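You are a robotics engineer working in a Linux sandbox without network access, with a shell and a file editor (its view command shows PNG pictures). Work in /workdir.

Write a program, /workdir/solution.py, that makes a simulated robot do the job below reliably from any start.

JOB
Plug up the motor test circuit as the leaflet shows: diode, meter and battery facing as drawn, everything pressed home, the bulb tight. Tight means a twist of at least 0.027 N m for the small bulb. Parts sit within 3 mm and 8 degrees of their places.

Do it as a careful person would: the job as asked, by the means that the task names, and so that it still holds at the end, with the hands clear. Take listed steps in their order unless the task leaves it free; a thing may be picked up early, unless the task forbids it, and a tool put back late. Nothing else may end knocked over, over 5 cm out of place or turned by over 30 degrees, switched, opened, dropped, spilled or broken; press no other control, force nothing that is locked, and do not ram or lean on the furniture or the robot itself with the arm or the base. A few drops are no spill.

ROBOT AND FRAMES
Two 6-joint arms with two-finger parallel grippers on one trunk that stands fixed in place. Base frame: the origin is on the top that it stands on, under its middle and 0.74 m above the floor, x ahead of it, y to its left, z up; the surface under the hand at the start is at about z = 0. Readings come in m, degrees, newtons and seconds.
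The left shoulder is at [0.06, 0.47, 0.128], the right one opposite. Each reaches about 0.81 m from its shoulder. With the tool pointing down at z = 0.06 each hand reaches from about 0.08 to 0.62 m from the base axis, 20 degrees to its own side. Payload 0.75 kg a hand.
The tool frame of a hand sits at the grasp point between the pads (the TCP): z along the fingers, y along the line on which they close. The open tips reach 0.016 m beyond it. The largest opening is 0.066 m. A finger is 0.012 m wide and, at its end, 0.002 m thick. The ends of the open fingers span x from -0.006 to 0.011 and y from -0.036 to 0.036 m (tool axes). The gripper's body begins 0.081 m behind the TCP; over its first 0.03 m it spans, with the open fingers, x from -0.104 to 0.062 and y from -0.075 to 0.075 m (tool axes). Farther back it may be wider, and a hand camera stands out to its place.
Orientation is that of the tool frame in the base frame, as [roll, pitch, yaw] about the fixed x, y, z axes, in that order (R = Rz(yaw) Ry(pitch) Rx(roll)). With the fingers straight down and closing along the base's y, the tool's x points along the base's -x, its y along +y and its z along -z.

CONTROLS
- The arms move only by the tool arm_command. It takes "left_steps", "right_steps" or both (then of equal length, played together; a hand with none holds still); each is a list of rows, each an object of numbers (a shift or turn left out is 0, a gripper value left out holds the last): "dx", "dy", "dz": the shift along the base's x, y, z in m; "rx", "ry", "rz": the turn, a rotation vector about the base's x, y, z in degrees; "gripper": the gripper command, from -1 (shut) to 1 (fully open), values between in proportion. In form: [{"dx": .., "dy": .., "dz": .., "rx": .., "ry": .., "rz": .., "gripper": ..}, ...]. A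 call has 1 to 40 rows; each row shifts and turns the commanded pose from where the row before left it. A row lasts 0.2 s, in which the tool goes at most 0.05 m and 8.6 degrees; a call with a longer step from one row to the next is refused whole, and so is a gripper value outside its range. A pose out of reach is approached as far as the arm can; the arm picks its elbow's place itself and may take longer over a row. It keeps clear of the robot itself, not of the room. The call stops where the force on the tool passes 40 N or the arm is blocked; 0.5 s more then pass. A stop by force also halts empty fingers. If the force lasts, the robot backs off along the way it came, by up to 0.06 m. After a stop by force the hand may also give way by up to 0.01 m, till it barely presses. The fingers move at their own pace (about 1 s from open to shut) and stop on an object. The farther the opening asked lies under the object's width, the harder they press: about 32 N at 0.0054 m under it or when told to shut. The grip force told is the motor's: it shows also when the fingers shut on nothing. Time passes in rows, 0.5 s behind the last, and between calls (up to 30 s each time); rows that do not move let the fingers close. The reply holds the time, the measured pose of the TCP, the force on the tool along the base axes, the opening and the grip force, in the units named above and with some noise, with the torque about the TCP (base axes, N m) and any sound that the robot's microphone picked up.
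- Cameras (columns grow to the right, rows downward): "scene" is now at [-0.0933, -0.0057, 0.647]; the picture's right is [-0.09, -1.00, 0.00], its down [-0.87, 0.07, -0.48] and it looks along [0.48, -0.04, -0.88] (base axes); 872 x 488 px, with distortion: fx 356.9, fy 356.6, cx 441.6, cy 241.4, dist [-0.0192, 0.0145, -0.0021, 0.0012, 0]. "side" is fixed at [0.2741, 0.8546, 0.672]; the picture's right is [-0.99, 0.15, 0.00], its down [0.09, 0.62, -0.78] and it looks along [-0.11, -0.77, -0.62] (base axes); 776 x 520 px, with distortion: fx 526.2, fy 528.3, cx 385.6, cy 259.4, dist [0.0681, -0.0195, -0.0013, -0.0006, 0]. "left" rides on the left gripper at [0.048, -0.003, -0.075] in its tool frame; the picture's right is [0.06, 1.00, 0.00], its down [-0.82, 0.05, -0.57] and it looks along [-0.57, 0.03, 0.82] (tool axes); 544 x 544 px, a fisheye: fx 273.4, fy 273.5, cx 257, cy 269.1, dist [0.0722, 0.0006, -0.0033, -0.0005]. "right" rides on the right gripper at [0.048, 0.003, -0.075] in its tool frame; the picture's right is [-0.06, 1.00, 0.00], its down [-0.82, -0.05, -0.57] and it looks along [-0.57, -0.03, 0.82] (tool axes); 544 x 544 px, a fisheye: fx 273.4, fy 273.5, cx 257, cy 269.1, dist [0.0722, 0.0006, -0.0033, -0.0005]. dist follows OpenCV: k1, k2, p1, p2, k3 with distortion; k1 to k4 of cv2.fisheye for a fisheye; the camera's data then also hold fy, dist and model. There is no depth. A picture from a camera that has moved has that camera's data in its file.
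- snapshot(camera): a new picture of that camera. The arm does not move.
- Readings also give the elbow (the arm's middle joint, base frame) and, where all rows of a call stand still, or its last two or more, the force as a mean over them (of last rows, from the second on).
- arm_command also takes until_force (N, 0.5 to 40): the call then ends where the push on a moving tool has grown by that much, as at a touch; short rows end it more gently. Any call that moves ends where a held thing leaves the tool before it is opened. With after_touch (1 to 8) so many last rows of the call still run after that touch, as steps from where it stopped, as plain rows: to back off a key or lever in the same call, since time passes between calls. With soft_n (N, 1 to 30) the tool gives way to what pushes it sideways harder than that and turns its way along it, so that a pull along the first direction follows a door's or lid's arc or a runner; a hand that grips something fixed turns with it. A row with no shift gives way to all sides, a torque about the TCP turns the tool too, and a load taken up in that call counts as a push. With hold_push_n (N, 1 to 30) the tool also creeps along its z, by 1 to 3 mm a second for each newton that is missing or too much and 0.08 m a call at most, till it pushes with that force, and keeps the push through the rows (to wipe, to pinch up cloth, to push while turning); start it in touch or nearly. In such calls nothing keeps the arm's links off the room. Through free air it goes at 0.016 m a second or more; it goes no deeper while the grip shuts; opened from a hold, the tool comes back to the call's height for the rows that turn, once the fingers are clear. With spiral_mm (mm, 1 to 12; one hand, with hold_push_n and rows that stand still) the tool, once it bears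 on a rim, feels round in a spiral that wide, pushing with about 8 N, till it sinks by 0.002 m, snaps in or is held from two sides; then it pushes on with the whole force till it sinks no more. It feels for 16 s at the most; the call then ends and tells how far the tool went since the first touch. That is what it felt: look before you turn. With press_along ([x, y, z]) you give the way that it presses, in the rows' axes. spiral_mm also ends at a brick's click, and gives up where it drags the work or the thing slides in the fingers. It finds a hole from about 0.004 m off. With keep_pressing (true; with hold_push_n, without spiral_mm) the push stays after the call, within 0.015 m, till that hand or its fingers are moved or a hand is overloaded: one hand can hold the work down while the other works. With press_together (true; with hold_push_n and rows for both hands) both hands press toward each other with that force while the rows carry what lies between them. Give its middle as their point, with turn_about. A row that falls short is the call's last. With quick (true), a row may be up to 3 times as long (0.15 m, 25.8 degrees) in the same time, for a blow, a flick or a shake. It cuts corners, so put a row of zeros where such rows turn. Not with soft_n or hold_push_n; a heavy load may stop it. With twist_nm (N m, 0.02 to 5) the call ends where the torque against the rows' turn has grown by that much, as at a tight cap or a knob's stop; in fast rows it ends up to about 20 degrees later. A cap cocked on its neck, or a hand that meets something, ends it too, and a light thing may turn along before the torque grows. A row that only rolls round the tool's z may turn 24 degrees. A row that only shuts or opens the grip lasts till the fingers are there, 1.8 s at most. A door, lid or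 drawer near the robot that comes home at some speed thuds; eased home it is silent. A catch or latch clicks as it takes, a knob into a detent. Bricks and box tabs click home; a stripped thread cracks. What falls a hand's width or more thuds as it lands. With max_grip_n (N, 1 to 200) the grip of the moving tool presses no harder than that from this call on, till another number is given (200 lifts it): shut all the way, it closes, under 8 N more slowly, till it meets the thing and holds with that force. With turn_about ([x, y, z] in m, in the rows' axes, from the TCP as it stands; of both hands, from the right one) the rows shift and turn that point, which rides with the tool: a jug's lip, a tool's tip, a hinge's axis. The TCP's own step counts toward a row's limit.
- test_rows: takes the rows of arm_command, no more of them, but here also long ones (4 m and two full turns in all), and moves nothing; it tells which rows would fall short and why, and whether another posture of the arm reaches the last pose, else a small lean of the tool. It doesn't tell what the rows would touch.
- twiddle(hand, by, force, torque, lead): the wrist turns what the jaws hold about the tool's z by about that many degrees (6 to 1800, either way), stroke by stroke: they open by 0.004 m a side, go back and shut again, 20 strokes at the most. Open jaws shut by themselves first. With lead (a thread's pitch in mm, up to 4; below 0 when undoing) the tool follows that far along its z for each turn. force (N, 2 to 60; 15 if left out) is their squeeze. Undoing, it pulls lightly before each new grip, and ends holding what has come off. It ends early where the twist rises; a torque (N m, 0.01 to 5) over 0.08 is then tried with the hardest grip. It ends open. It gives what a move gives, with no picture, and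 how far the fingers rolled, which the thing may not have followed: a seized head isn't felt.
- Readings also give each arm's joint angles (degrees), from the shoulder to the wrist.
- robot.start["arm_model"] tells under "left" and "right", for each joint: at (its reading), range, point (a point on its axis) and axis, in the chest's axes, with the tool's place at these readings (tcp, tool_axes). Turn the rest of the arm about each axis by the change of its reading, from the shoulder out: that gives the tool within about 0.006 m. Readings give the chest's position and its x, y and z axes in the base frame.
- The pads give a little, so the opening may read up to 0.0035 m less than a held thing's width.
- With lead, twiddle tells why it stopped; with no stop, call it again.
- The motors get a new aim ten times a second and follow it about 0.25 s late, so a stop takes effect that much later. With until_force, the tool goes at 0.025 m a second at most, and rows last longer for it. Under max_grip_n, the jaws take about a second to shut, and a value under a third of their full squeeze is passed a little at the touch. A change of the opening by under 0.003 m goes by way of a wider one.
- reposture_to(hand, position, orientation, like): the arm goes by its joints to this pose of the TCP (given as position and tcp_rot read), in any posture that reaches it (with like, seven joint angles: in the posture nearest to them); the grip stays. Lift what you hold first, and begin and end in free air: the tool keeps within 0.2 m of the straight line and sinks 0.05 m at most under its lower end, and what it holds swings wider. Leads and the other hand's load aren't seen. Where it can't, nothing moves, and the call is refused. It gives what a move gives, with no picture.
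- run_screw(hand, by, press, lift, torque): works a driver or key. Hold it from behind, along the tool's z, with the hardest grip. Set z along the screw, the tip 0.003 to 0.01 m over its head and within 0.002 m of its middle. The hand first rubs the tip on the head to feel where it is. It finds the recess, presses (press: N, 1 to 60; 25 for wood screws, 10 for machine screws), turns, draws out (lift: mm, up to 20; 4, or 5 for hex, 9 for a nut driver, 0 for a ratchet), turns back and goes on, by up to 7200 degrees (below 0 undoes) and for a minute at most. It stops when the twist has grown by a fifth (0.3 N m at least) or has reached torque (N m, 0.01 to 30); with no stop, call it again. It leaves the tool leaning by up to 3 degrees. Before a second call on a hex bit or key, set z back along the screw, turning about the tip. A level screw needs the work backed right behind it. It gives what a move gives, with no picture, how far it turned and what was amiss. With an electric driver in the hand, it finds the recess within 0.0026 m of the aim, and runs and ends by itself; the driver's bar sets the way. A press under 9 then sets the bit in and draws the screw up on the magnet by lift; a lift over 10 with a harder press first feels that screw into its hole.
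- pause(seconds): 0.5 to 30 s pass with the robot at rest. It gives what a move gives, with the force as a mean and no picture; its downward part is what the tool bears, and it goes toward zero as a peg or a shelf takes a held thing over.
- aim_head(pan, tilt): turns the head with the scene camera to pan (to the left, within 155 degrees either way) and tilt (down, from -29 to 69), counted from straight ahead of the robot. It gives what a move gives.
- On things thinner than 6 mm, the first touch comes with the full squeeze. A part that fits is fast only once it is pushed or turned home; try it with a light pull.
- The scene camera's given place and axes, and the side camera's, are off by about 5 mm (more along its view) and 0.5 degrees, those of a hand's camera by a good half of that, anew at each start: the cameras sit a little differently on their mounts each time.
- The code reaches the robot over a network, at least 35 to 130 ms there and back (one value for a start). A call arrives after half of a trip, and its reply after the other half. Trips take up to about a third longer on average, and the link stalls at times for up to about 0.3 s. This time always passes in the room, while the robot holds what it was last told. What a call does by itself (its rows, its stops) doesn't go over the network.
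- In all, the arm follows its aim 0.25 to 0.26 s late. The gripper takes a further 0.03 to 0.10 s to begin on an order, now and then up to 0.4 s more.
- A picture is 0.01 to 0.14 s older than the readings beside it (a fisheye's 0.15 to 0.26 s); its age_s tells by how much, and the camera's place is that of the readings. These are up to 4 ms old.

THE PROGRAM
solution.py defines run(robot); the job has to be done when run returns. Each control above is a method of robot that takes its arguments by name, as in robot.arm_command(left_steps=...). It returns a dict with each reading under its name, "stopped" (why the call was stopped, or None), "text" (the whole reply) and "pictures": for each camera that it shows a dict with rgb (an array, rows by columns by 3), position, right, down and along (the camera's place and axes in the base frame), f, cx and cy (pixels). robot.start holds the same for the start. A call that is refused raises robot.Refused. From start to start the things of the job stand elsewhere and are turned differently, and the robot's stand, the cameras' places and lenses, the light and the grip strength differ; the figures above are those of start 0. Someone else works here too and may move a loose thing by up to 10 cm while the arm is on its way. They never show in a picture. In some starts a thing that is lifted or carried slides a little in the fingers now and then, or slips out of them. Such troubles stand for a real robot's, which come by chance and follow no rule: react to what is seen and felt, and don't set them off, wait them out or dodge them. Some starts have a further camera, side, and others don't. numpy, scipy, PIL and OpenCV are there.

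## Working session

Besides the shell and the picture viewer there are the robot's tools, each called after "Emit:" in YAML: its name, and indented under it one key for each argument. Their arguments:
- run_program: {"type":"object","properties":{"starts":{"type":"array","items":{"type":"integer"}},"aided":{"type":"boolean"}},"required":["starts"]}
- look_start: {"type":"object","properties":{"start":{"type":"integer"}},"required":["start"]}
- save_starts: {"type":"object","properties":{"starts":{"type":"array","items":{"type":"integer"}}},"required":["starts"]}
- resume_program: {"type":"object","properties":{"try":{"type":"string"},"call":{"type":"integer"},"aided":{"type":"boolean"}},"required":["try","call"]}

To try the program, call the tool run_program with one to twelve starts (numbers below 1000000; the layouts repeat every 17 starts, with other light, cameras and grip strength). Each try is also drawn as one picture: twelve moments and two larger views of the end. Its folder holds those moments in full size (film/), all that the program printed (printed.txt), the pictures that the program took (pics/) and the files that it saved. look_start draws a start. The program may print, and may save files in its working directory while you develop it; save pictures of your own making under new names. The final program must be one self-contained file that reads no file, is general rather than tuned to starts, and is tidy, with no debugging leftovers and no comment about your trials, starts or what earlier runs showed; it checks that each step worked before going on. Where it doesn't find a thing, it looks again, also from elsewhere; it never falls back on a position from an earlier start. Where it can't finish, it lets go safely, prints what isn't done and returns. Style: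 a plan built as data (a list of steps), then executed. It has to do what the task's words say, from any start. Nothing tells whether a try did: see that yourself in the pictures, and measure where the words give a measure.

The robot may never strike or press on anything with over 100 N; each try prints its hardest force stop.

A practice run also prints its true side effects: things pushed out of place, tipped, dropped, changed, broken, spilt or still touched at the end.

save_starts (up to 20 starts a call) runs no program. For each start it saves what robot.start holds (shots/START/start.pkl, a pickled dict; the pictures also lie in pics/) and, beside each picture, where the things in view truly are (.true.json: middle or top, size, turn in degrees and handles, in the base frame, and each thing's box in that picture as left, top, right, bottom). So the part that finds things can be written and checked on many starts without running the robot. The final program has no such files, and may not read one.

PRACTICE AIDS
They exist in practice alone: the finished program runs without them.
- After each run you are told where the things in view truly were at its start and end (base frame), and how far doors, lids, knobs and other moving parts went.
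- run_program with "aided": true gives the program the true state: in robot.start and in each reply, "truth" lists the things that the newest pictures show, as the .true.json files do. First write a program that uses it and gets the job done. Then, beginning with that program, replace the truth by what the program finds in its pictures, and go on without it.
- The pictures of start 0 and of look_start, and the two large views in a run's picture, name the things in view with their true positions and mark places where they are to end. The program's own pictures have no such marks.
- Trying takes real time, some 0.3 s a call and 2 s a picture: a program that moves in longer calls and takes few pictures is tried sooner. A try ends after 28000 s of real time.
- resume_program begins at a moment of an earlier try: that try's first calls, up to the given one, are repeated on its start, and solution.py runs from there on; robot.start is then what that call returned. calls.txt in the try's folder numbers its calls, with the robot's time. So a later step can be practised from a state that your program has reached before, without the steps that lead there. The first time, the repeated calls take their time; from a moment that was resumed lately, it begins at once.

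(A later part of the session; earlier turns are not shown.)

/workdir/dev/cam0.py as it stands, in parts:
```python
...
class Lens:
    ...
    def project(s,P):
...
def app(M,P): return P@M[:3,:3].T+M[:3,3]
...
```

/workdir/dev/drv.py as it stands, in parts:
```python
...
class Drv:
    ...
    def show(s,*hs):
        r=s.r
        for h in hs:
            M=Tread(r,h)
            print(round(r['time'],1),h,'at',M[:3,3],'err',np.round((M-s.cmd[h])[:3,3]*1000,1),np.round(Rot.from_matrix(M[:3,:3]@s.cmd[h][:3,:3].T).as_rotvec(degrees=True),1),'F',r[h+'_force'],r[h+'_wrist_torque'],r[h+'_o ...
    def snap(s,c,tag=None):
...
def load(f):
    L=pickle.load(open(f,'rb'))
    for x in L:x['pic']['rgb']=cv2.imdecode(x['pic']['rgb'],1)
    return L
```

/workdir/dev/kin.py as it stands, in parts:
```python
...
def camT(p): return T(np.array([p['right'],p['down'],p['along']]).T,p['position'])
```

Emit:
run_program:
  starts: [6,7,8,9,10,11,12,13,14,15,16]
  aided: true

```text
start 6: the program ran to its end; ended at 124 s after 114 calls; force stops 0; side effects: none; picture: runs/007_start6/film.png
truly, at the start (base frame, m): link plug middle [0.143, 0.241, 0.018], turned 66.0 degrees; current meter middle [0.209, 0.402, 0.019], turned 19.0 degrees; bulb holder middle [0.448, 0.356, 0.022], turned -151.0 degrees; link plug middle [0.46, 0.133, 0.019], turned -62.0 degrees; fuse plug middle [0.424, 0.419, 0.01], turned -156.0 degrees; battery plug middle [0.362, 0.277, 0.029], turned -167.0 degrees; diode plug middle [0.436, -0.337, 0.032], turned -144.0 degrees; link plug middle [0.198, -0.354, 0.019], turned -28.0 degrees; resistor plug middle [0.274, -0.182, 0.022], turned 27.0 degrees; motor plug middle [0.399, -0.313, 0.028], turned -6.0 degrees; link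 plug middle [0.267, -0.362, 0.019], turned -175.0 degrees; speed control middle [0.089, -0.139, 0.018], turned -40.0 degrees; small bulb middle [0.209, -0.051, 0.026], turned 41.0 degrees; control knob middle [0.126, 0.189, 0.008], turned 54.0 degrees; test propeller middle [0.224, -0.27, 0.027], turned -90.0 degrees; motor test board middle [0.34, 0.0, 0.024], turned -90.0 degrees
truly, at the end (base frame, m): link plug middle [0.143, 0.241, 0.018], turned 66.0 degrees; current meter middle [0.209, 0.402, 0.019], turned 19.0 degrees; bulb holder middle [0.448, 0.356, 0.022], turned -151.0 degrees; link plug middle [0.46, 0.133, 0.019], turned -62.0 degrees; fuse plug middle [0.424, 0.419, 0.01], turned -156.0 degrees; battery plug middle [0.362, 0.277, 0.029], turned -167.0 degrees; diode plug middle [0.436, -0.337, 0.032], turned -144.0 degrees; link plug middle [0.198, -0.354, 0.019], turned -28.0 degrees; resistor plug middle [0.274, -0.182, 0.022], turned 27.0 degrees; motor plug middle [0.399, -0.313, 0.028], turned -6.0 degrees; link plug middle [0.267, -0.362, 0.019], turned -175.0 degrees; speed control middle [0.089, -0.139, 0.018], turned -40.0 degrees; small bulb middle [0.209, -0.051, 0.026], turned 41.0 degrees; control knob middle [0.126, 0.189, 0.008], turned 54.0 degrees; test propeller middle [0.224, -0.27, 0.027], turned -90.0 degrees; blue club t-shirt middle [0.62, -0.412, 0.037], its own corners (two of the hem, then the upper outer ends) [[0.632, -0.48, 0.002], [0.602, -0.435, 0.002], [0.61, -0.302, 0.001], [0.683, -0.426, 0.005]], the middle of its top edge [0.627, -0.375, 0.056], 17% lying open
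wall 1798028419.7364259 248.09312057495117

start 7: the program ran to its end; ended at 130 s after 114 calls; force stops 0; side effects: none; picture: runs/007_start7/film.png
truly, at the start (base frame, m): link plug middle [0.422, 0.275, 0.019], turned 115.0 degrees; current meter middle [0.164, 0.369, 0.019], turned -142.0 degrees; bulb holder middle [0.476, 0.294, 0.022], turned -16.0 degrees; link plug middle [0.19, 0.03, 0.019], turned 128.0 degrees; fuse plug middle [0.326, 0.283, 0.022], turned 54.0 degrees; battery plug middle [0.254, 0.235, 0.029], turned 79.0 degrees; diode plug middle [0.202, -0.15, 0.022], turned -9.0 degrees; link plug middle [0.368, -0.324, 0.032], turned 30.0 degrees; resistor plug middle [0.084, -0.218, 0.01], turned 107.0 degrees; motor plug middle [0.534, -0.267, 0.016], turned -54.0 degrees; link plug middle [0.139, -0.326, 0.018], turned -31.0 degrees; speed control middle [0.353, -0.374, 0.023], turned 10.0 degrees; small bulb middle [0.252, 0.401, 0.007], turned 4.0 degrees; control knob middle [0.126, 0.273, 0.008], turned -88.0 degrees; test propeller middle [0.224, -0.27, 0.027], turned -90.0 degrees; motor test board middle [0.34, 0.0, 0.024], turned -90.0 degrees
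truly, at the end (base frame, m): link plug middle [0.422, 0.275, 0.019], turned 115.0 degrees; current meter middle [0.164, 0.369, 0.019], turned -142.0 degrees; bulb holder middle [0.476, 0.294, 0.022], turned -16.0 degrees; link plug middle [0.19, 0.03, 0.019], turned 128.0 degrees; fuse plug middle [0.326, 0.283, 0.022], turned 54.0 degrees; battery plug middle [0.254, 0.235, 0.029], turned 79.0 degrees; diode plug middle [0.202, -0.15, 0.022], turned -9.0 degrees; link plug middle [0.368, -0.324, 0.032], turned 30.0 degrees; resistor plug middle [0.084, -0.218, 0.01], turned 107.0 degrees; motor plug middle [0.534, -0.267, 0.016], turned -54.0 degrees; link plug middle [0.139, -0.326, 0.018], turned -31.0 degrees; speed control middle [0.353, -0.374, 0.023], turned 10.0 degrees; small bulb middle [0.252, 0.401, 0.007], turned 4.0 degrees; control knob middle [0.126, 0.273, 0.008], turned -88.0 degrees; test propeller middle [0.224, -0.27, 0.027], turned -90.0 degrees
wall 1798028344.9898775 272.2545304298401

start 8: the program ran to its end; ended at 121 s after 114 calls; force stops 0; side effects: none; picture: runs/007_start8/film.png
truly, at the start (base frame, m): link plug middle [0.117, 0.182, 0.013], turned 179.0 degrees; current meter middle [0.224, 0.337, 0.019], turned 21.0 degrees; bulb holder middle [0.326, 0.338, 0.012], turned -179.0 degrees; link plug middle [0.15, 0.237, 0.019], turned 12.0 degrees; fuse plug middle [0.277, 0.282, 0.022], turned -17.0 degrees; battery plug middle [0.347, 0.184, 0.029], turned 97.0 degrees; diode plug middle [0.329, -0.48, 0.01], turned -145.0 degrees; link plug middle [0.26, -0.23, 0.019], turned -24.0 degrees; resistor plug middle [0.163, -0.204, 0.022], turned 16.0 degrees; motor plug middle [0.106, -0.215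, 0.016], turned -23.0 degrees; link plug middle [0.352, -0.232, 0.019], turned -54.0 degrees; speed control middle [0.348, -0.284, 0.027], turned 137.0 degrees; small bulb middle [0.152, -0.041, 0.026], turned -157.0 degrees; control knob middle [0.281, 0.358, 0.008], turned -60.0 degrees; test propeller middle [0.174, -0.32, 0.027], turned -90.0 degrees; motor test board middle [0.29, -0.05, 0.024], turned -90.0 degrees
truly, at the end (base frame, m): link plug middle [0.117, 0.182, 0.013], turned 179.0 degrees; current meter middle [0.224, 0.337, 0.019], turned 21.0 degrees; bulb holder middle [0.326, 0.338, 0.012], turned -179.0 degrees; link plug middle [0.15, 0.237, 0.019], turned 12.0 degrees; fuse plug middle [0.277, 0.282, 0.022], turned -17.0 degrees; battery plug middle [0.347, 0.184, 0.029], turned 97.0 degrees; diode plug middle [0.329, -0.48, 0.01], turned -145.0 degrees; link plug middle [0.26, -0.23, 0.019], turned -24.0 degrees; resistor plug middle [0.163, -0.204, 0.022], turned 16.0 degrees; motor plug middle [0.106, -0.215, 0.016], turned -23.0 degrees; link plug middle [0.352, -0.232, 0.019], turned -54.0 degrees; speed control middle [0.348, -0.284, 0.027], turned 137.0 degrees; small bulb middle [0.152, -0.041, 0.026], turned -157.0 degrees; control knob middle [0.281, 0.358, 0.008], turned -60.0 degrees; test propeller middle [0.174, -0.32, 0.027], turned -90.0 degrees; blue club t-shirt middle [0.57, -0.462, 0.037], its own corners (two of the hem, then the upper outer ends) [[0.582, -0.53, 0.002], [0.552, -0.485, 0.002], [0.56, -0.352, 0.001], [0.633, -0.476, 0.005]], the middle of its top edge [0.577, -0.425, 0.056], 17% lying open
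wall 1798028383.2825575 255.77077412605286

start 9: the program ran to its end; ended at 122 s after 114 calls; force stops 0; side effects: none; picture: runs/007_start9/film.png
truly, at the start (base frame, m): link plug middle [0.14, 0.162, 0.007], turned -67.0 degrees; current meter middle [0.387, 0.385, 0.019], turned 134.0 degrees; bulb holder middle [0.385, 0.185, 0.022], turned 106.0 degrees; link plug middle [0.472, 0.24, 0.019], turned -52.0 degrees; fuse plug middle [0.246, 0.392, 0.01], turned -8.0 degrees; battery plug middle [0.227, 0.327, 0.027], turned -91.0 degrees; diode plug middle [0.483, -0.207, 0.022], turned 129.0 degrees; link plug middle [0.401, -0.348, 0.019], turned -110.0 degrees; resistor plug middle [0.472, 0.03, 0.022], turned -128.0 degrees; motor plug middle [0.247, -0.342, 0.029], turned 96.0 degrees; link plug middle [0.494, -0.313, 0.013], turned -20.0 degrees; speed control middle [0.321, -0.415, 0.023], turned 30.0 degrees; small bulb middle [0.166, 0.347, 0.014], turned -102.0 degrees; control knob middle [0.184, 0.4, 0.008], turned 119.0 degrees; test propeller middle [0.224, -0.27, 0.027], turned -90.0 degrees; motor test board middle [0.34, 0.0, 0.024], turned -90.0 degrees
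truly, at the end (base frame, m): link plug middle [0.14, 0.162, 0.007], turned -67.0 degrees; current meter middle [0.387, 0.385, 0.019], turned 134.0 degrees; bulb holder middle [0.385, 0.185, 0.022], turned 106.0 degrees; link plug middle [0.472, 0.24, 0.019], turned -52.0 degrees; fuse plug middle [0.246, 0.392, 0.01], turned -8.0 degrees; battery plug middle [0.227, 0.327, 0.027], turned -91.0 degrees; diode plug middle [0.483, -0.207, 0.022], turned 129.0 degrees; link plug middle [0.401, -0.348, 0.019], turned -110.0 degrees; resistor plug middle [0.472, 0.03, 0.022], turned -128.0 degrees; motor plug middle [0.247, -0.342, 0.029], turned 96.0 degrees; link plug middle [0.494, -0.313, 0.013], turned -20.0 degrees; speed control middle [0.321, -0.415, 0.023], turned 30.0 degrees; small bulb middle [0.166, 0.347, 0.014], turned -102.0 degrees; control knob middle [0.184, 0.4, 0.008], turned 119.0 degrees; test propeller middle [0.224, -0.27, 0.027], turned -90.0 degrees; green club t-shirt middle [0.619, 0.41, 0.035], its own corners (two of the hem, then the upper outer ends) [[0.538, 0.415, 0.002], [0.614, 0.433, 0.001], [0.635, 0.312, 0.001], [0.558, 0.483, 0.003]], the middle of its top edge [0.71, 0.358, 0.002], 17% lying open
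wall 1798028416.7517385 244.0884292125702

start 10: the program ran to its end; ended at 121 s after 114 calls; force stops 0; side effects: none; picture: runs/007_start10/film.png
truly, at the start (base frame, m): link plug middle [0.414, 0.346, 0.007], turned 84.0 degrees; current meter middle [0.276, 0.362, 0.017], turned 180.0 degrees; bulb holder middle [0.134, 0.267, 0.022], turned 112.0 degrees; link plug middle [0.203, 0.305, 0.019], turned 67.0 degrees; fuse plug middle [0.159, -0.081, 0.022], turned 76.0 degrees; battery plug middle [0.346, 0.161, 0.028], turned -105.0 degrees; diode plug middle [0.449, -0.16, 0.016], turned -1.0 degrees; link plug middle [0.104, -0.245, 0.018], turned -80.0 degrees; resistor plug middle [0.278, -0.345, 0.022], turned 74.0 degrees; motor plug middle [0.283, -0.491, 0.017], turned -96.0 degrees; link plug middle [0.146, -0.248, 0.019], turned -113.0 degrees; speed control middle [0.418, -0.33, 0.035], turned -139.0 degrees; small bulb middle [0.302, 0.439, 0.007], turned -4.0 degrees; control knob middle [0.23, 0.223, 0.02], turned -169.0 degrees; test propeller middle [0.174, -0.32, 0.027], turned -90.0 degrees; motor test board middle [0.29, -0.05, 0.024], turned -90.0 degrees
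truly, at the end (base frame, m): link plug middle [0.414, 0.346, 0.007], turned 84.0 degrees; current meter middle [0.276, 0.362, 0.017], turned 180.0 degrees; bulb holder middle [0.134, 0.267, 0.022], turned 112.0 degrees; link plug middle [0.203, 0.305, 0.019], turned 67.0 degrees; fuse plug middle [0.159, -0.081, 0.022], turned 76.0 degrees; battery plug middle [0.346, 0.161, 0.028], turned -105.0 degrees; diode plug middle [0.449, -0.16, 0.016], turned -1.0 degrees; link plug middle [0.104, -0.245, 0.018], turned -80.0 degrees; resistor plug middle [0.278, -0.345, 0.022], turned 74.0 degrees; motor plug middle [0.283, -0.491, 0.017], turned -96.0 degrees; link plug middle [0.146, -0.248, 0.019], turned -113.0 degrees; speed control middle [0.418, -0.33, 0.035], turned -139.0 degrees; small bulb middle [0.302, 0.439, 0.007], turned -4.0 degrees; control knob middle [0.23, 0.223, 0.02], turned -169.0 degrees; test propeller middle [0.174, -0.32, 0.027], turned -90.0 degrees; blue club t-shirt middle [0.57, -0.462, 0.037], its own corners (two of the hem, then the upper outer ends) [[0.583, -0.529, 0.002], [0.552, -0.485, 0.002], [0.561, -0.352, 0.001], [0.634, -0.476, 0.005]], the middle of its top edge [0.577, -0.425, 0.056], 17% lying open
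wall 1798028382.759613 262.04034304618835

start 11: the program ran to its end; ended at 123 s after 114 calls; force stops 0; side effects: none; picture: runs/007_start11/film.png
truly, at the start (base frame, m): link plug middle [0.127, 0.161, 0.007], turned -38.0 degrees; current meter middle [0.375, 0.408, 0.019], turned -78.0 degrees; bulb holder middle [0.407, 0.195, 0.022], turned -143.0 degrees; link plug middle [0.475, 0.367, 0.019], turned -101.0 degrees; fuse plug middle [0.155, 0.3, 0.01], turned 151.0 degrees; battery plug middle [0.167, 0.133, 0.021], turned 7.0 degrees; diode plug middle [0.274, -0.421, 0.01], turned -137.0 degrees; link plug middle [0.321, -0.291, 0.019], turned -166.0 degrees; resistor plug middle [0.217, -0.407, 0.018], turned 165.0 degrees; motor plug middle [0.454, -0.327, 0.038], turned -108.0 degrees; link plug middle [0.409, -0.181, 0.019], turned 68.0 degrees; speed control middle [0.131, -0.224, 0.023], turned -172.0 degrees; small bulb middle [0.211, 0.07, 0.026], turned -121.0 degrees; control knob middle [0.223, 0.415, 0.008], turned 134.0 degrees; test propeller middle [0.224, -0.27, 0.027], turned -90.0 degrees; motor test board middle [0.34, 0.0, 0.024], turned -90.0 degrees
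truly, at the end (base frame, m): link plug middle [0.127, 0.161, 0.007], turned -38.0 degrees; current meter middle [0.375, 0.408, 0.019], turned -78.0 degrees; bulb holder middle [0.407, 0.195, 0.022], turned -143.0 degrees; link plug middle [0.475, 0.367, 0.019], turned -101.0 degrees; fuse plug middle [0.155, 0.3, 0.01], turned 151.0 degrees; battery plug middle [0.167, 0.133, 0.021], turned 7.0 degrees; diode plug middle [0.274, -0.421, 0.01], turned -137.0 degrees; link plug middle [0.321, -0.291, 0.019], turned -166.0 degrees; resistor plug middle [0.217, -0.407, 0.018], turned 165.0 degrees; motor plug middle [0.454, -0.327, 0.038], turned -108.0 degrees; link plug middle [0.409, -0.181, 0.019], turned 68.0 degrees; speed control middle [0.136, -0.129, 0.015], turned -156.0 degrees; small bulb middle [0.211, 0.07, 0.026], turned -121.0 degrees; control knob middle [0.223, 0.415, 0.008], turned 134.0 degrees; test propeller middle [0.224, -0.27, 0.027], turned -90.0 degrees; green club t-shirt middle [0.619, 0.41, 0.035], its own corners (two of the hem, then the upper outer ends) [[0.538, 0.415, 0.002], [0.614, 0.433, 0.001], [0.635, 0.312, 0.001], [0.558, 0.483, 0.003]], the middle of its top edge [0.71, 0.358, 0.002], 17% lying open
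wall 1798028380.2704408 256.5088999271393

start 12: the program ran to its end; ended at 119 s after 114 calls; force stops 0; side effects: none; picture: runs/007_start12/film.png
truly, at the start (base frame, m): link plug middle [0.187, -0.008, 0.019], turned 30.0 degrees; current meter middle [0.352, 0.397, 0.019], turned 146.0 degrees; bulb holder middle [0.473, 0.352, 0.022], turned -155.0 degrees; link plug middle [0.409, 0.199, 0.019], turned -110.0 degrees; fuse plug middle [0.155, 0.214, 0.01], turned 87.0 degrees; battery plug middle [0.292, 0.421, 0.015], turned 132.0 degrees; diode plug middle [0.432, -0.394, 0.01], turned 18.0 degrees; link plug middle [0.146, -0.162, 0.018], turned 66.0 degrees; resistor plug middle [0.309, -0.437, 0.01], turned -46.0 degrees; motor plug middle [0.442, -0.281, 0.028], turned 70.0 degrees; link plug middle [0.152, -0.315, 0.007], turned -124.0 degrees; speed control middle [0.468, -0.025, 0.035], turned -121.0 degrees; small bulb middle [0.297, 0.282, 0.026], turned -164.0 degrees; control knob middle [0.424, 0.394, 0.008], turned 60.0 degrees; test propeller middle [0.224, -0.27, 0.027], turned -90.0 degrees; motor test board middle [0.34, 0.0, 0.024], turned -90.0 degrees
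truly, at the end (base frame, m): link plug middle [0.187, -0.008, 0.019], turned 30.0 degrees; current meter middle [0.352, 0.397, 0.019], turned 146.0 degrees; bulb holder middle [0.473, 0.352, 0.022], turned -155.0 degrees; link plug middle [0.409, 0.199, 0.019], turned -110.0 degrees; fuse plug middle [0.155, 0.214, 0.01], turned 87.0 degrees; battery plug middle [0.292, 0.421, 0.015], turned 132.0 degrees; diode plug middle [0.432, -0.394, 0.01], turned 18.0 degrees; link plug middle [0.146, -0.162, 0.018], turned 66.0 degrees; resistor plug middle [0.309, -0.437, 0.01], turned -46.0 degrees; motor plug middle [0.442, -0.281, 0.028], turned 70.0 degrees; link plug middle [0.152, -0.315, 0.007], turned -124.0 degrees; speed control middle [0.468, -0.025, 0.035], turned -121.0 degrees; small bulb middle [0.297, 0.282, 0.026], turned -164.0 degrees; control knob middle [0.424, 0.394, 0.008], turned 60.0 degrees; test propeller middle [0.224, -0.27, 0.027], turned -90.0 degrees
wall 1798028380.2896955 251.99534106254578

start 13: the program ran to its end; ended at 127 s after 114 calls; force stops 0; side effects: none; picture: runs/007_start13/film.png
truly, at the start (base frame, m): link plug middle [0.213, 0.105, 0.019], turned 179.0 degrees; current meter middle [0.514, 0.259, 0.019], turned -159.0 degrees; bulb holder middle [0.123, 0.205, 0.01], turned 107.0 degrees; link plug middle [0.167, 0.383, 0.013], turned -3.0 degrees; fuse plug middle [0.452, 0.361, 0.03], turned 153.0 degrees; battery plug middle [0.221, 0.274, 0.027], turned 2.0 degrees; diode plug middle [0.221, 0.052, 0.03], turned -94.0 degrees; link plug middle [0.301, -0.402, 0.018], turned 175.0 degrees; resistor plug middle [0.189, -0.412, 0.01], turned -42.0 degrees; motor plug middle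 [0.55, -0.306, 0.016], turned 112.0 degrees; link plug middle [0.24, -0.329, 0.019], turned -52.0 degrees; speed control middle [0.203, -0.118, 0.035], turned 92.0 degrees; small bulb middle [0.336, 0.25, 0.026], turned 111.0 degrees; control knob middle [0.292, 0.382, 0.011], turned 179.0 degrees; test propeller middle [0.224, -0.27, 0.027], turned -90.0 degrees; motor test board middle [0.34, 0.0, 0.024], turned -90.0 degrees
truly, at the end (base frame, m): link plug middle [0.213, 0.105, 0.019], turned 179.0 degrees; current meter middle [0.514, 0.259, 0.019], turned -159.0 degrees; bulb holder middle [0.123, 0.205, 0.01], turned 107.0 degrees; link plug middle [0.167, 0.383, 0.013], turned -3.0 degrees; fuse plug middle [0.452, 0.361, 0.03], turned 153.0 degrees; battery plug middle [0.221, 0.274, 0.027], turned 2.0 degrees; diode plug middle [0.221, 0.052, 0.03], turned -94.0 degrees; link plug middle [0.301, -0.402, 0.018], turned 175.0 degrees; resistor plug middle [0.189, -0.412, 0.01], turned -42.0 degrees; motor plug middle [0.55, -0.306, 0.016], turned 112.0 degrees; link plug middle [0.24, -0.329, 0.019], turned -52.0 degrees; speed control middle [0.203, -0.118, 0.035], turned 92.0 degrees; small bulb middle [0.336, 0.25, 0.026], turned 111.0 degrees; control knob middle [0.292, 0.382, 0.011], turned 179.0 degrees; test propeller middle [0.224, -0.27, 0.027], turned -90.0 degrees; green club t-shirt middle [0.619, 0.41, 0.035], its own corners (two of the hem, then the upper outer ends) [[0.538, 0.415, 0.002], [0.614, 0.433, 0.001], [0.635, 0.312, 0.001], [0.558, 0.483, 0.003]], the middle of its top edge [0.711, 0.358, 0.002], 17% lying open
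wall 1798028429.0575724 247.23499655723572

start 14: the program ran to its end; ended at 122 s after 114 calls; force stops 0; side effects: none; picture: runs/007_start14/film.png
truly, at the start (base frame, m): link plug middle [0.402, 0.301, 0.019], turned -20.0 degrees; current meter middle [0.448, 0.363, 0.031], turned -173.0 degrees; bulb holder middle [0.463, 0.285, 0.022], turned 6.0 degrees; link plug middle [0.262, 0.18, 0.019], turned 95.0 degrees; fuse plug middle [0.255, 0.259, 0.022], turned -89.0 degrees; battery plug middle [0.496, 0.226, 0.015], turned 98.0 degrees; diode plug middle [0.177, -0.39, 0.018], turned 55.0 degrees; link plug middle [0.504, 0.0, 0.018], turned -92.0 degrees; resistor plug middle [0.401, -0.276, 0.022], turned -41.0 degrees; motor plug middle [0.114, -0.107, 0.017], turned -31.0 degrees; link plug middle [0.265, -0.39, 0.018], turned 146.0 degrees; speed control middle [0.321, -0.338, 0.029], turned -91.0 degrees; small bulb middle [0.313, 0.411, 0.014], turned -177.0 degrees; control knob middle [0.147, 0.308, 0.008], turned 137.0 degrees; test propeller middle [0.224, -0.27, 0.027], turned -90.0 degrees; blue club t-shirt middle [0.62, -0.412, 0.037], its own corners (two of the hem, then the upper outer ends) [[0.632, -0.48, 0.002], [0.602, -0.435, 0.002], [0.61, -0.302, 0.001], [0.683, -0.426, 0.005]], the middle of its top edge [0.627, -0.375, 0.056], 17% lying open
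truly, at the end (base frame, m): link plug middle [0.402, 0.301, 0.019], turned -20.0 degrees; current meter middle [0.448, 0.363, 0.031], turned -173.0 degrees; bulb holder middle [0.463, 0.285, 0.022], turned 6.0 degrees; link plug middle [0.262, 0.18, 0.019], turned 95.0 degrees; fuse plug middle [0.255, 0.259, 0.022], turned -89.0 degrees; battery plug middle [0.496, 0.226, 0.015], turned 98.0 degrees; diode plug middle [0.177, -0.39, 0.018], turned 55.0 degrees; link plug middle [0.504, 0.0, 0.018], turned -92.0 degrees; resistor plug middle [0.401, -0.276, 0.022], turned -41.0 degrees; motor plug middle [0.114, -0.107, 0.017], turned -31.0 degrees; link plug middle [0.265, -0.39, 0.018], turned 146.0 degrees; speed control middle [0.321, -0.338, 0.029], turned -91.0 degrees; small bulb middle [0.313, 0.411, 0.014], turned -177.0 degrees; control knob middle [0.147, 0.308, 0.008], turned 137.0 degrees; test propeller middle [0.224, -0.27, 0.027], turned -90.0 degrees; blue club t-shirt middle [0.62, -0.412, 0.037], its own corners (two of the hem, then the upper outer ends) [[0.632, -0.48, 0.002], [0.602, -0.435, 0.002], [0.61, -0.302, 0.001], [0.683, -0.426, 0.005]], the middle of its top edge [0.627, -0.375, 0.056], 17% lying open
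wall 1798028348.0312228 258.3200831413269

start 15: the program ran to its end; ended at 119 s after 114 calls; force stops 0; side effects: none; picture: runs/007_start15/film.png
truly, at the start (base frame, m): link plug middle [0.354, 0.197, 0.019], turned 25.0 degrees; current meter middle [0.319, 0.413, 0.019], turned 59.0 degrees; bulb holder middle [0.118, 0.298, 0.022], turned 60.0 degrees; link plug middle [0.374, 0.337, 0.019], turned 115.0 degrees; fuse plug middle [0.016, 0.207, 0.01], turned -9.0 degrees; battery plug middle [0.029, 0.096, 0.022], turned -90.0 degrees; diode plug middle [0.003, -0.267, 0.01], turned -120.0 degrees; link plug middle [0.369, 0.05, 0.019], turned 88.0 degrees; resistor plug middle [0.223, -0.32, 0.022], turned -107.0 degrees; motor plug middle [0.283, -0.459, 0.016], turned 169.0 degrees; link plug middle [0.236, -0.403, 0.018], turned 103.0 degrees; speed control middle [0.267, -0.323, 0.037], turned 45.0 degrees; small bulb middle [0.368, 0.395, 0.014], turned 161.0 degrees; control knob middle [0.315, 0.267, 0.02], turned -148.0 degrees; test propeller middle [0.124, -0.27, 0.027], turned -90.0 degrees; circuit leaflet middle [0.51, -0.003, 0.133], turned -90.0 degrees
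truly, at the end (base frame, m): link plug middle [0.354, 0.197, 0.019], turned 25.0 degrees; current meter middle [0.319, 0.413, 0.019], turned 59.0 degrees; bulb holder middle [0.118, 0.298, 0.022], turned 60.0 degrees; link plug middle [0.374, 0.337, 0.019], turned 115.0 degrees; fuse plug middle [0.016, 0.207, 0.01], turned -9.0 degrees; battery plug middle [0.029, 0.096, 0.022], turned -90.0 degrees; diode plug middle [0.003, -0.267, 0.01], turned -120.0 degrees; link plug middle [0.369, 0.05, 0.019], turned 88.0 degrees; resistor plug middle [0.223, -0.32, 0.022], turned -107.0 degrees; motor plug middle [0.283, -0.459, 0.016], turned 169.0 degrees; link plug middle [0.236, -0.403, 0.018], turned 103.0 degrees; speed control middle [0.267, -0.323, 0.037], turned 45.0 degrees; small bulb middle [0.368, 0.395, 0.014], turned 161.0 degrees; control knob middle [0.315, 0.267, 0.02], turned -148.0 degrees; test propeller middle [0.124, -0.27, 0.027], turned -90.0 degrees; blue club t-shirt middle [0.52, -0.412, 0.037], its own corners (two of the hem, then the upper outer ends) [[0.532, -0.48, 0.002], [0.502, -0.435, 0.002], [0.511, -0.302, 0.001], [0.584, -0.426, 0.005]], the middle of its top edge [0.527, -0.375, 0.056], 17% lying open
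wall 1798028346.443189 265.0032684803009

start 16: the program ran to its end; ended at 118 s after 114 calls; force stops 0; side effects: none; picture: runs/007_start16/film.png
truly, at the start (base frame, m): link plug middle [0.155, 0.352, 0.007], turned -98.0 degrees; current meter middle [0.494, 0.262, 0.019], turned 102.0 degrees; bulb holder middle [0.394, 0.19, 0.022], turned 90.0 degrees; link plug middle [0.244, 0.365, 0.019], turned 119.0 degrees; fuse plug middle [0.323, 0.285, 0.022], turned 69.0 degrees; battery plug middle [0.164, 0.305, 0.021], turned -168.0 degrees; diode plug middle [0.222, -0.427, 0.01], turned -171.0 degrees; link plug middle [0.16, -0.202, 0.018], turned -90.0 degrees; resistor plug middle [0.293, -0.177, 0.022], turned 10.0 degrees; motor plug middle [0.1, -0.283, 0.016], turned 47.0 degrees; link plug middle [0.364, -0.369, 0.019], turned -132.0 degrees; speed control middle [0.449, -0.386, 0.023], turned 66.0 degrees; small bulb middle [0.195, -0.109, 0.026], turned -165.0 degrees; control knob middle [0.347, 0.398, 0.008], turned -143.0 degrees; test propeller middle [0.224, -0.27, 0.027], turned -90.0 degrees; motor test board middle [0.34, 0.0, 0.024], turned -90.0 degrees
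truly, at the end (base frame, m): link plug middle [0.155, 0.352, 0.007], turned -98.0 degrees; current meter middle [0.494, 0.262, 0.019], turned 102.0 degrees; bulb holder middle [0.394, 0.19, 0.022], turned 90.0 degrees; link plug middle [0.244, 0.365, 0.019], turned 119.0 degrees; fuse plug middle [0.323, 0.285, 0.022], turned 69.0 degrees; battery plug middle [0.164, 0.305, 0.021], turned -168.0 degrees; diode plug middle [0.222, -0.427, 0.01], turned -171.0 degrees; link plug middle [0.16, -0.202, 0.018], turned -90.0 degrees; resistor plug middle [0.293, -0.177, 0.022], turned 10.0 degrees; motor plug middle [0.1, -0.283, 0.016], turned 47.0 degrees; link plug middle [0.364, -0.369, 0.019], turned -132.0 degrees; speed control middle [0.449, -0.386, 0.023], turned 66.0 degrees; small bulb middle [0.195, -0.109, 0.026], turned -165.0 degrees; control knob middle [0.347, 0.398, 0.008], turned -143.0 degrees; test propeller middle [0.224, -0.27, 0.027], turned -90.0 degrees; blue club t-shirt middle [0.62, -0.412, 0.037], its own corners (two of the hem, then the upper outer ends) [[0.632, -0.479, 0.002], [0.602, -0.435, 0.002], [0.611, -0.302, 0.001], [0.684, -0.426, 0.005]], the middle of its top edge [0.627, -0.375, 0.056], 17% lying open
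wall 1798028344.992782 264.9467556476593
```

```bash
cd /workdir; sed -n '17,24p;45,48p' /tmp/load.txt; df -h /workdir | tail -1; du -sh runs; mkdir -p data; for s in $(seq 0 16); do cp runs/00[67]_start$s/log.pkl data/s$s.pkl; done
cat > dev/crops.py <<'E'
from drv import *
def crop(p,c,size=.09,n=200,C=None):
    C=camT(p) if C is None else C
    d=app(inv(C),np.array(c));r=np.linalg.norm(d);z=d/r;x=np.cross([0,-1,0],z);x/=np.linalg.norm(x);y=np.cross(z,x)
    g=np.linspace(-size/2,size/2,n);X,Y=np.meshgrid(g,g)
    uv=Lens(p).project(d+X[...,None]*x+Y[...,None]*y).astype(np.float32)
    return cv2.remap(p['rgb'],uv[...,0],uv[...,1],cv2.INTER_CUBIC)
def grid(a,k,f):
    a=list(a)
    while len(a)%k:a.append(a[0]*0)
    cv2.imwrite(f,np.vstack([np.hstack(a[i:i+k]) for i in range(0,len(a),k)])[:,:,::-1])
E
cat > /tmp/a.py <<'E'
import sys; sys.path.insert(0,'dev')
from crops import *
from collections import defaultdict
D=defaultdict(list);leaf=[]
for s in range(17):
    for x in load(f'data/s{s}.pkl'):
        if isinstance(x['tag'],tuple):
            t=x['tag'][1];im=crop(x['pic'],t['centre'],.10 if 'motor' in t['name'] or 'prop' in t['name'] else .085 if 'batt' in t['name'] else .07 if 'knob' not in t['name'] and 'small' not in t['name'] else .05,220);cv2.putText(im,f"{s} {t['tilt']}",(2,12),0,.45,(255,0,0),1);D[t['name']].append(im)
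        if x['tag']=='leaf':
            p=x['pic'];leaf.append(cv2.resize(p['rgb'][::-1,::-1][170:400,170:420],None,fx=1.1,fy=1.1))
for k,v in D.items():grid(v[:35],7,'v/p_'+k.replace(' ','_')+'.png')
grid(leaf,6,'v/leaf.png')
grid(D['battery plug'][:14]+D['current meter'][:7]+D['current meter'][20:22]+D['bulb holder'][:12],7,'v/a.png')
grid(D['motor plug'][:10]+D['speed control'][:11]+D['small bulb'][:2]+D['small bulb'][14:16]+D['small bulb'][20:22]+D['control knob'][:2]+D['control knob'][6:8]+D['control knob'][26:28]+D['test propeller'][:2],7,'v/b.png')
E
python3 /tmp/a.py
```

```text
0.25 0.13 0.05 1/159 1600
Mem:            3984         755        3112          13         337        3229
0.18 0.12 0.05 1/170 1632
Mem:            3984         955        2900          13         349        3029
0.27 0.17 0.08 2/171 1681
Mem:            3984        1065        2706          13         435        2919
/dev/vda        252G  2.4G   79G   3% /
968M	runs
```

View /workdir/v/leaf.png

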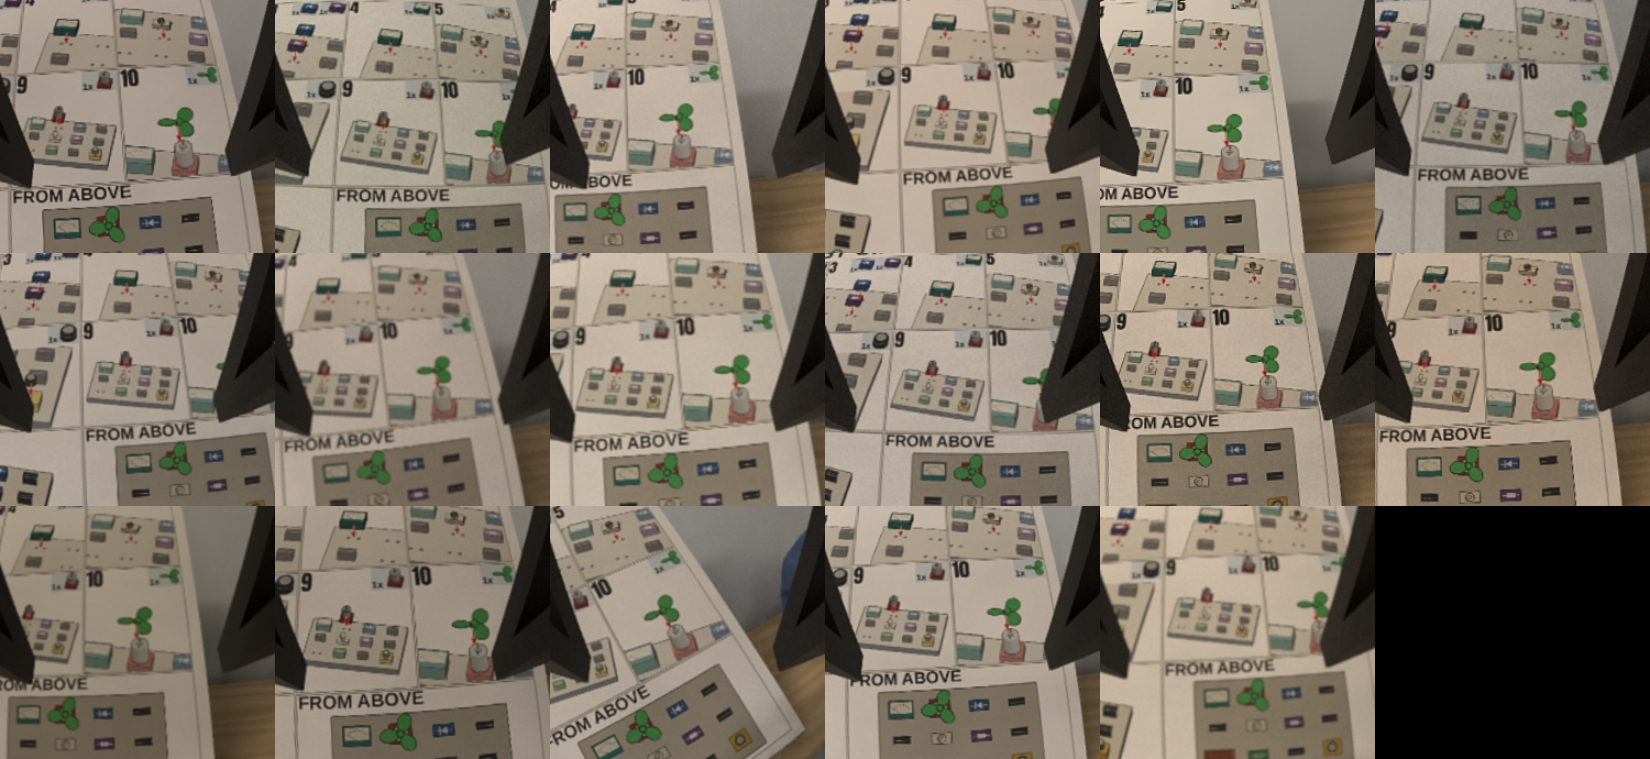

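View /workdir/v/a.png

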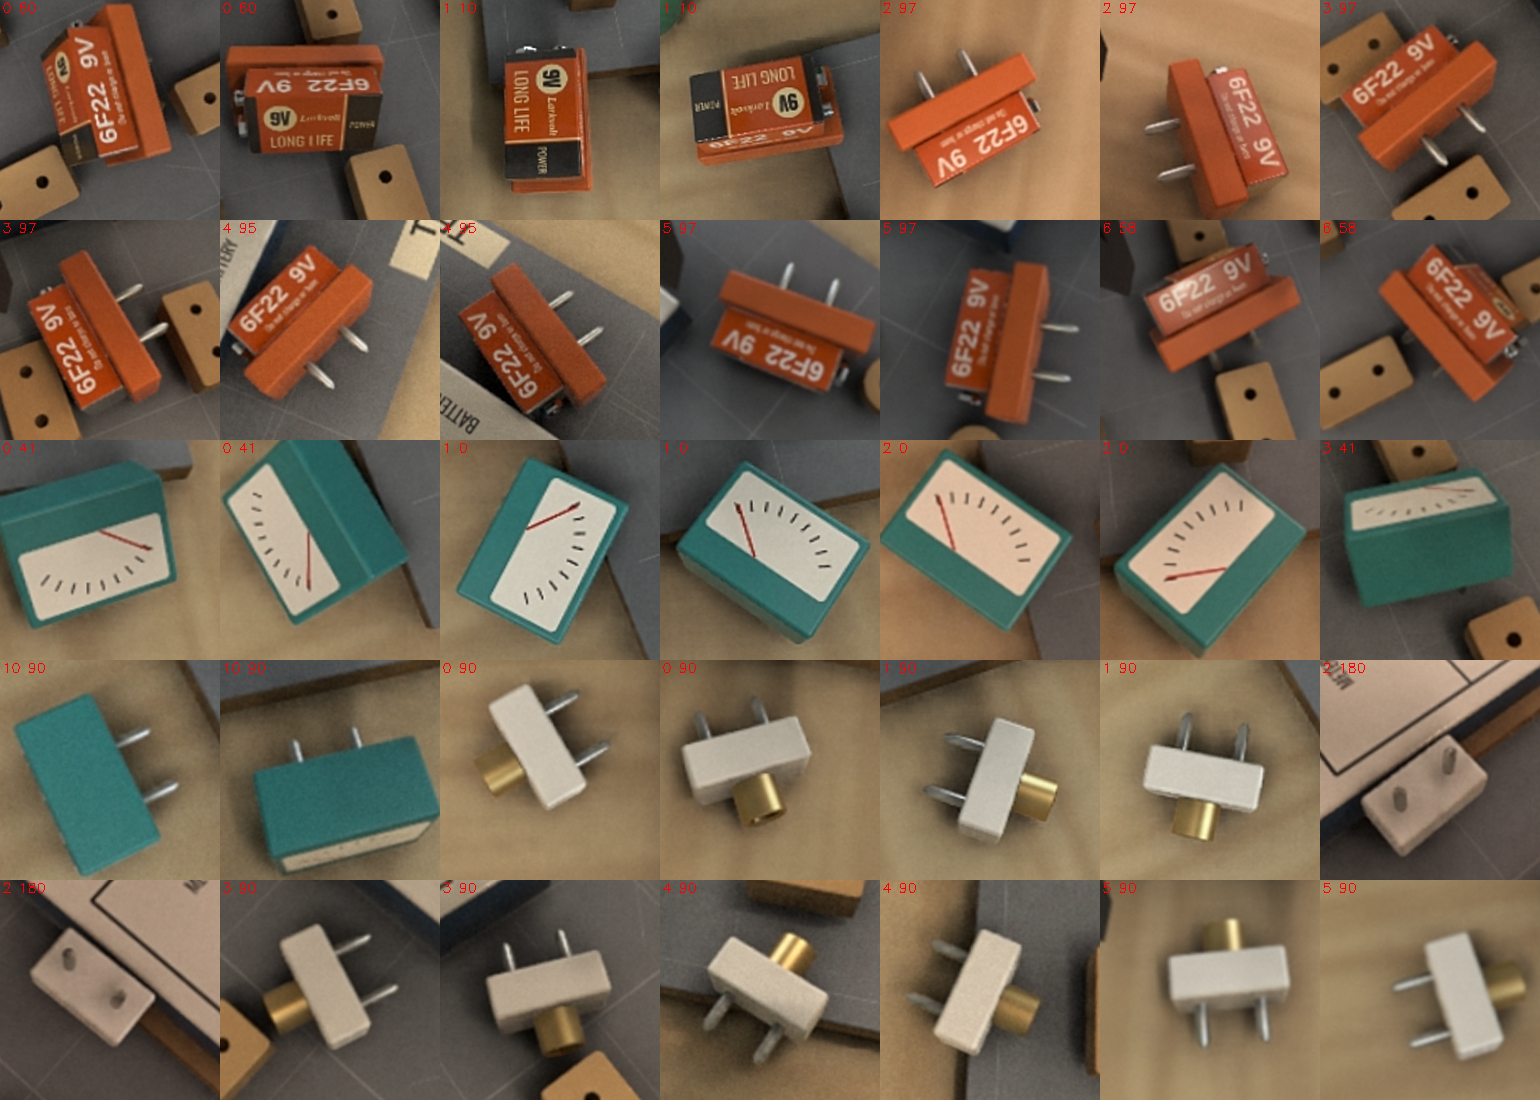

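View /workdir/v/b.png

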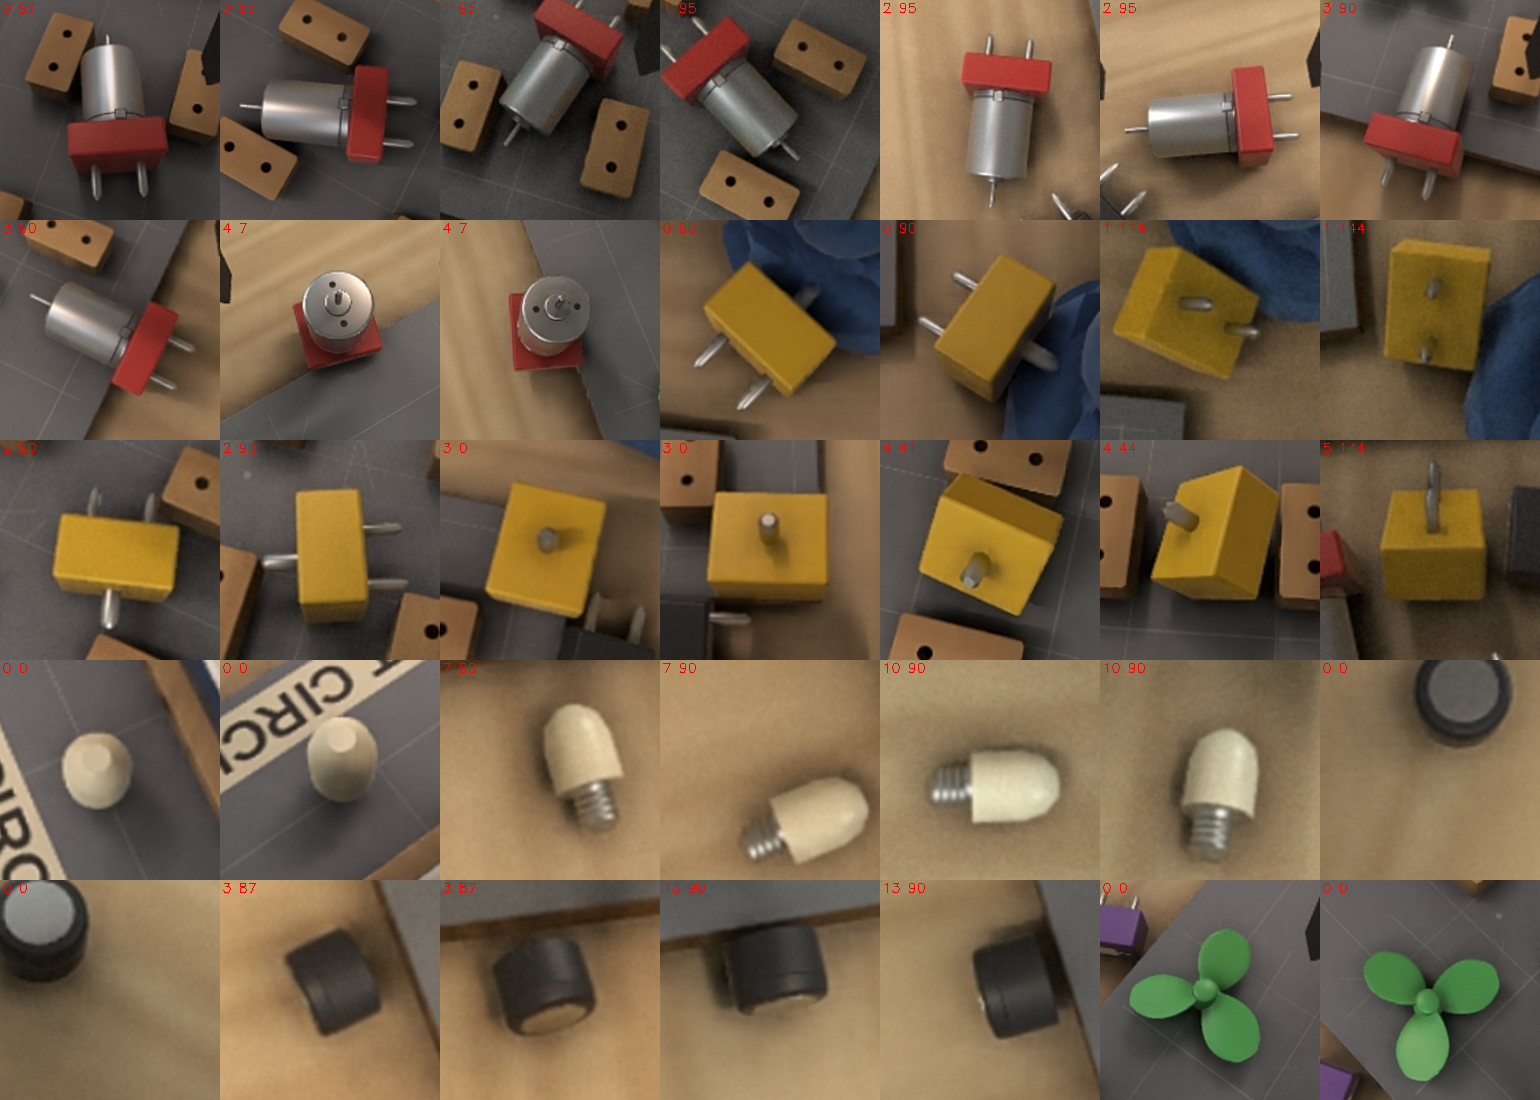

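```bash
cd /workdir; cat > /tmp/a.py <<'E'
import sys; sys.path.insert(0,'dev')
from crops import *
from collections import defaultdict
D=defaultdict(list)
for s in range(17):
    for x in load(f'data/s{s}.pkl'):
        if s==14 and x['cam']=='right':print(x['r']['time'],x['r']['right_joint angles'],x['r']['stopped'],[l for l in x['r']['text'].split('\n') if not l.startswith(('left_','right_','time','chest','head')) and 'allow a turn' not in l]) if x['r']['time']>84 else 0
        if isinstance(x['tag'],tuple):
            t=x['tag'][1];im=crop(x['pic'],t['centre'],.07,200);cv2.putText(im,f"{s} {t['tilt']}",(2,12),0,.45,(255,0,0),1);D[t['name']].append((t['tilt'],s,im))
a=[]
a+=[x[2] for x in D['diode plug'] if x[1] in(0,1,2,9)]
a+=[x[2] for x in D['fuse plug'] if x[1] in(2,4)]+[x[2] for x in D['resistor plug'] if x[1] in(0,1)]
a+=[x[2] for x in D['link plug'] if x[0]<10][:4]+[x[2] for x in D['link plug'] if x[1] in (8,9,14)][:20]
grid(a,8,'v/a.png')
E
python3 /tmp/a.py
```

```text
85.1 [58.8, -3.1, 0.0, 103.9, -0.7, 79.4, 58.9] None []
87.4 [81.5, 9.3, 0.0, 104.2, 0.0, 66.6, 0.2] None []
89.7 [81.3, 9.3, 0.0, 109.4, 1.0, 62.9, -80.5] None []
91.7 [46.7, 54.4, 0.0, 33.5, 0.8, 78.7, -128.5] None []
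94.0 [48.0, 38.9, 0.0, 67.1, 0.1, 46.5, -47.5] None []
96.1 [50.9, -9.2, 0.0, 125.2, 0.0, 64.1, 0.0] None []
98.3 [50.4, -11.0, 0.0, 130.5, 0.9, 61.9, -80.9] None []
100.0 [28.9, 11.2, 0.0, 104.2, 1.1, 64.9, -81.3] None []
102.2 [29.7, 13.3, 0.0, 98.0, 0.1, 68.3, -0.2] None []
103.9 [36.1, -33.6, 0.0, 146.0, 0.0, 67.1, 1.5] None []
105.4 [34.1, -35.7, 0.0, 148.7, 0.7, 67.2, -47.5] None ["right hand out of reach, approached as far as the arm can: row 4 (row 4: the arm would meet the robot's body; short by 0.002 m and 6.0 degrees)"]
106.8 [26.9, -5.1, 0.0, 122.8, 0.9, 62.7, -47.6] None []
109.1 [27.3, -3.7, 0.0, 117.6, -0.4, 65.7, 33.2] None []
110.3 [23.0, -14.3, 0.0, 131.6, -0.4, 63.5, 34.5] None []
112.6 [21.3, -17.3, 0.0, 137.0, 0.8, 60.9, -47.4] None []
116.6 [56.3, 20.4, 0.0, 89.3, -47.9, 53.8, 113.1] None []
```

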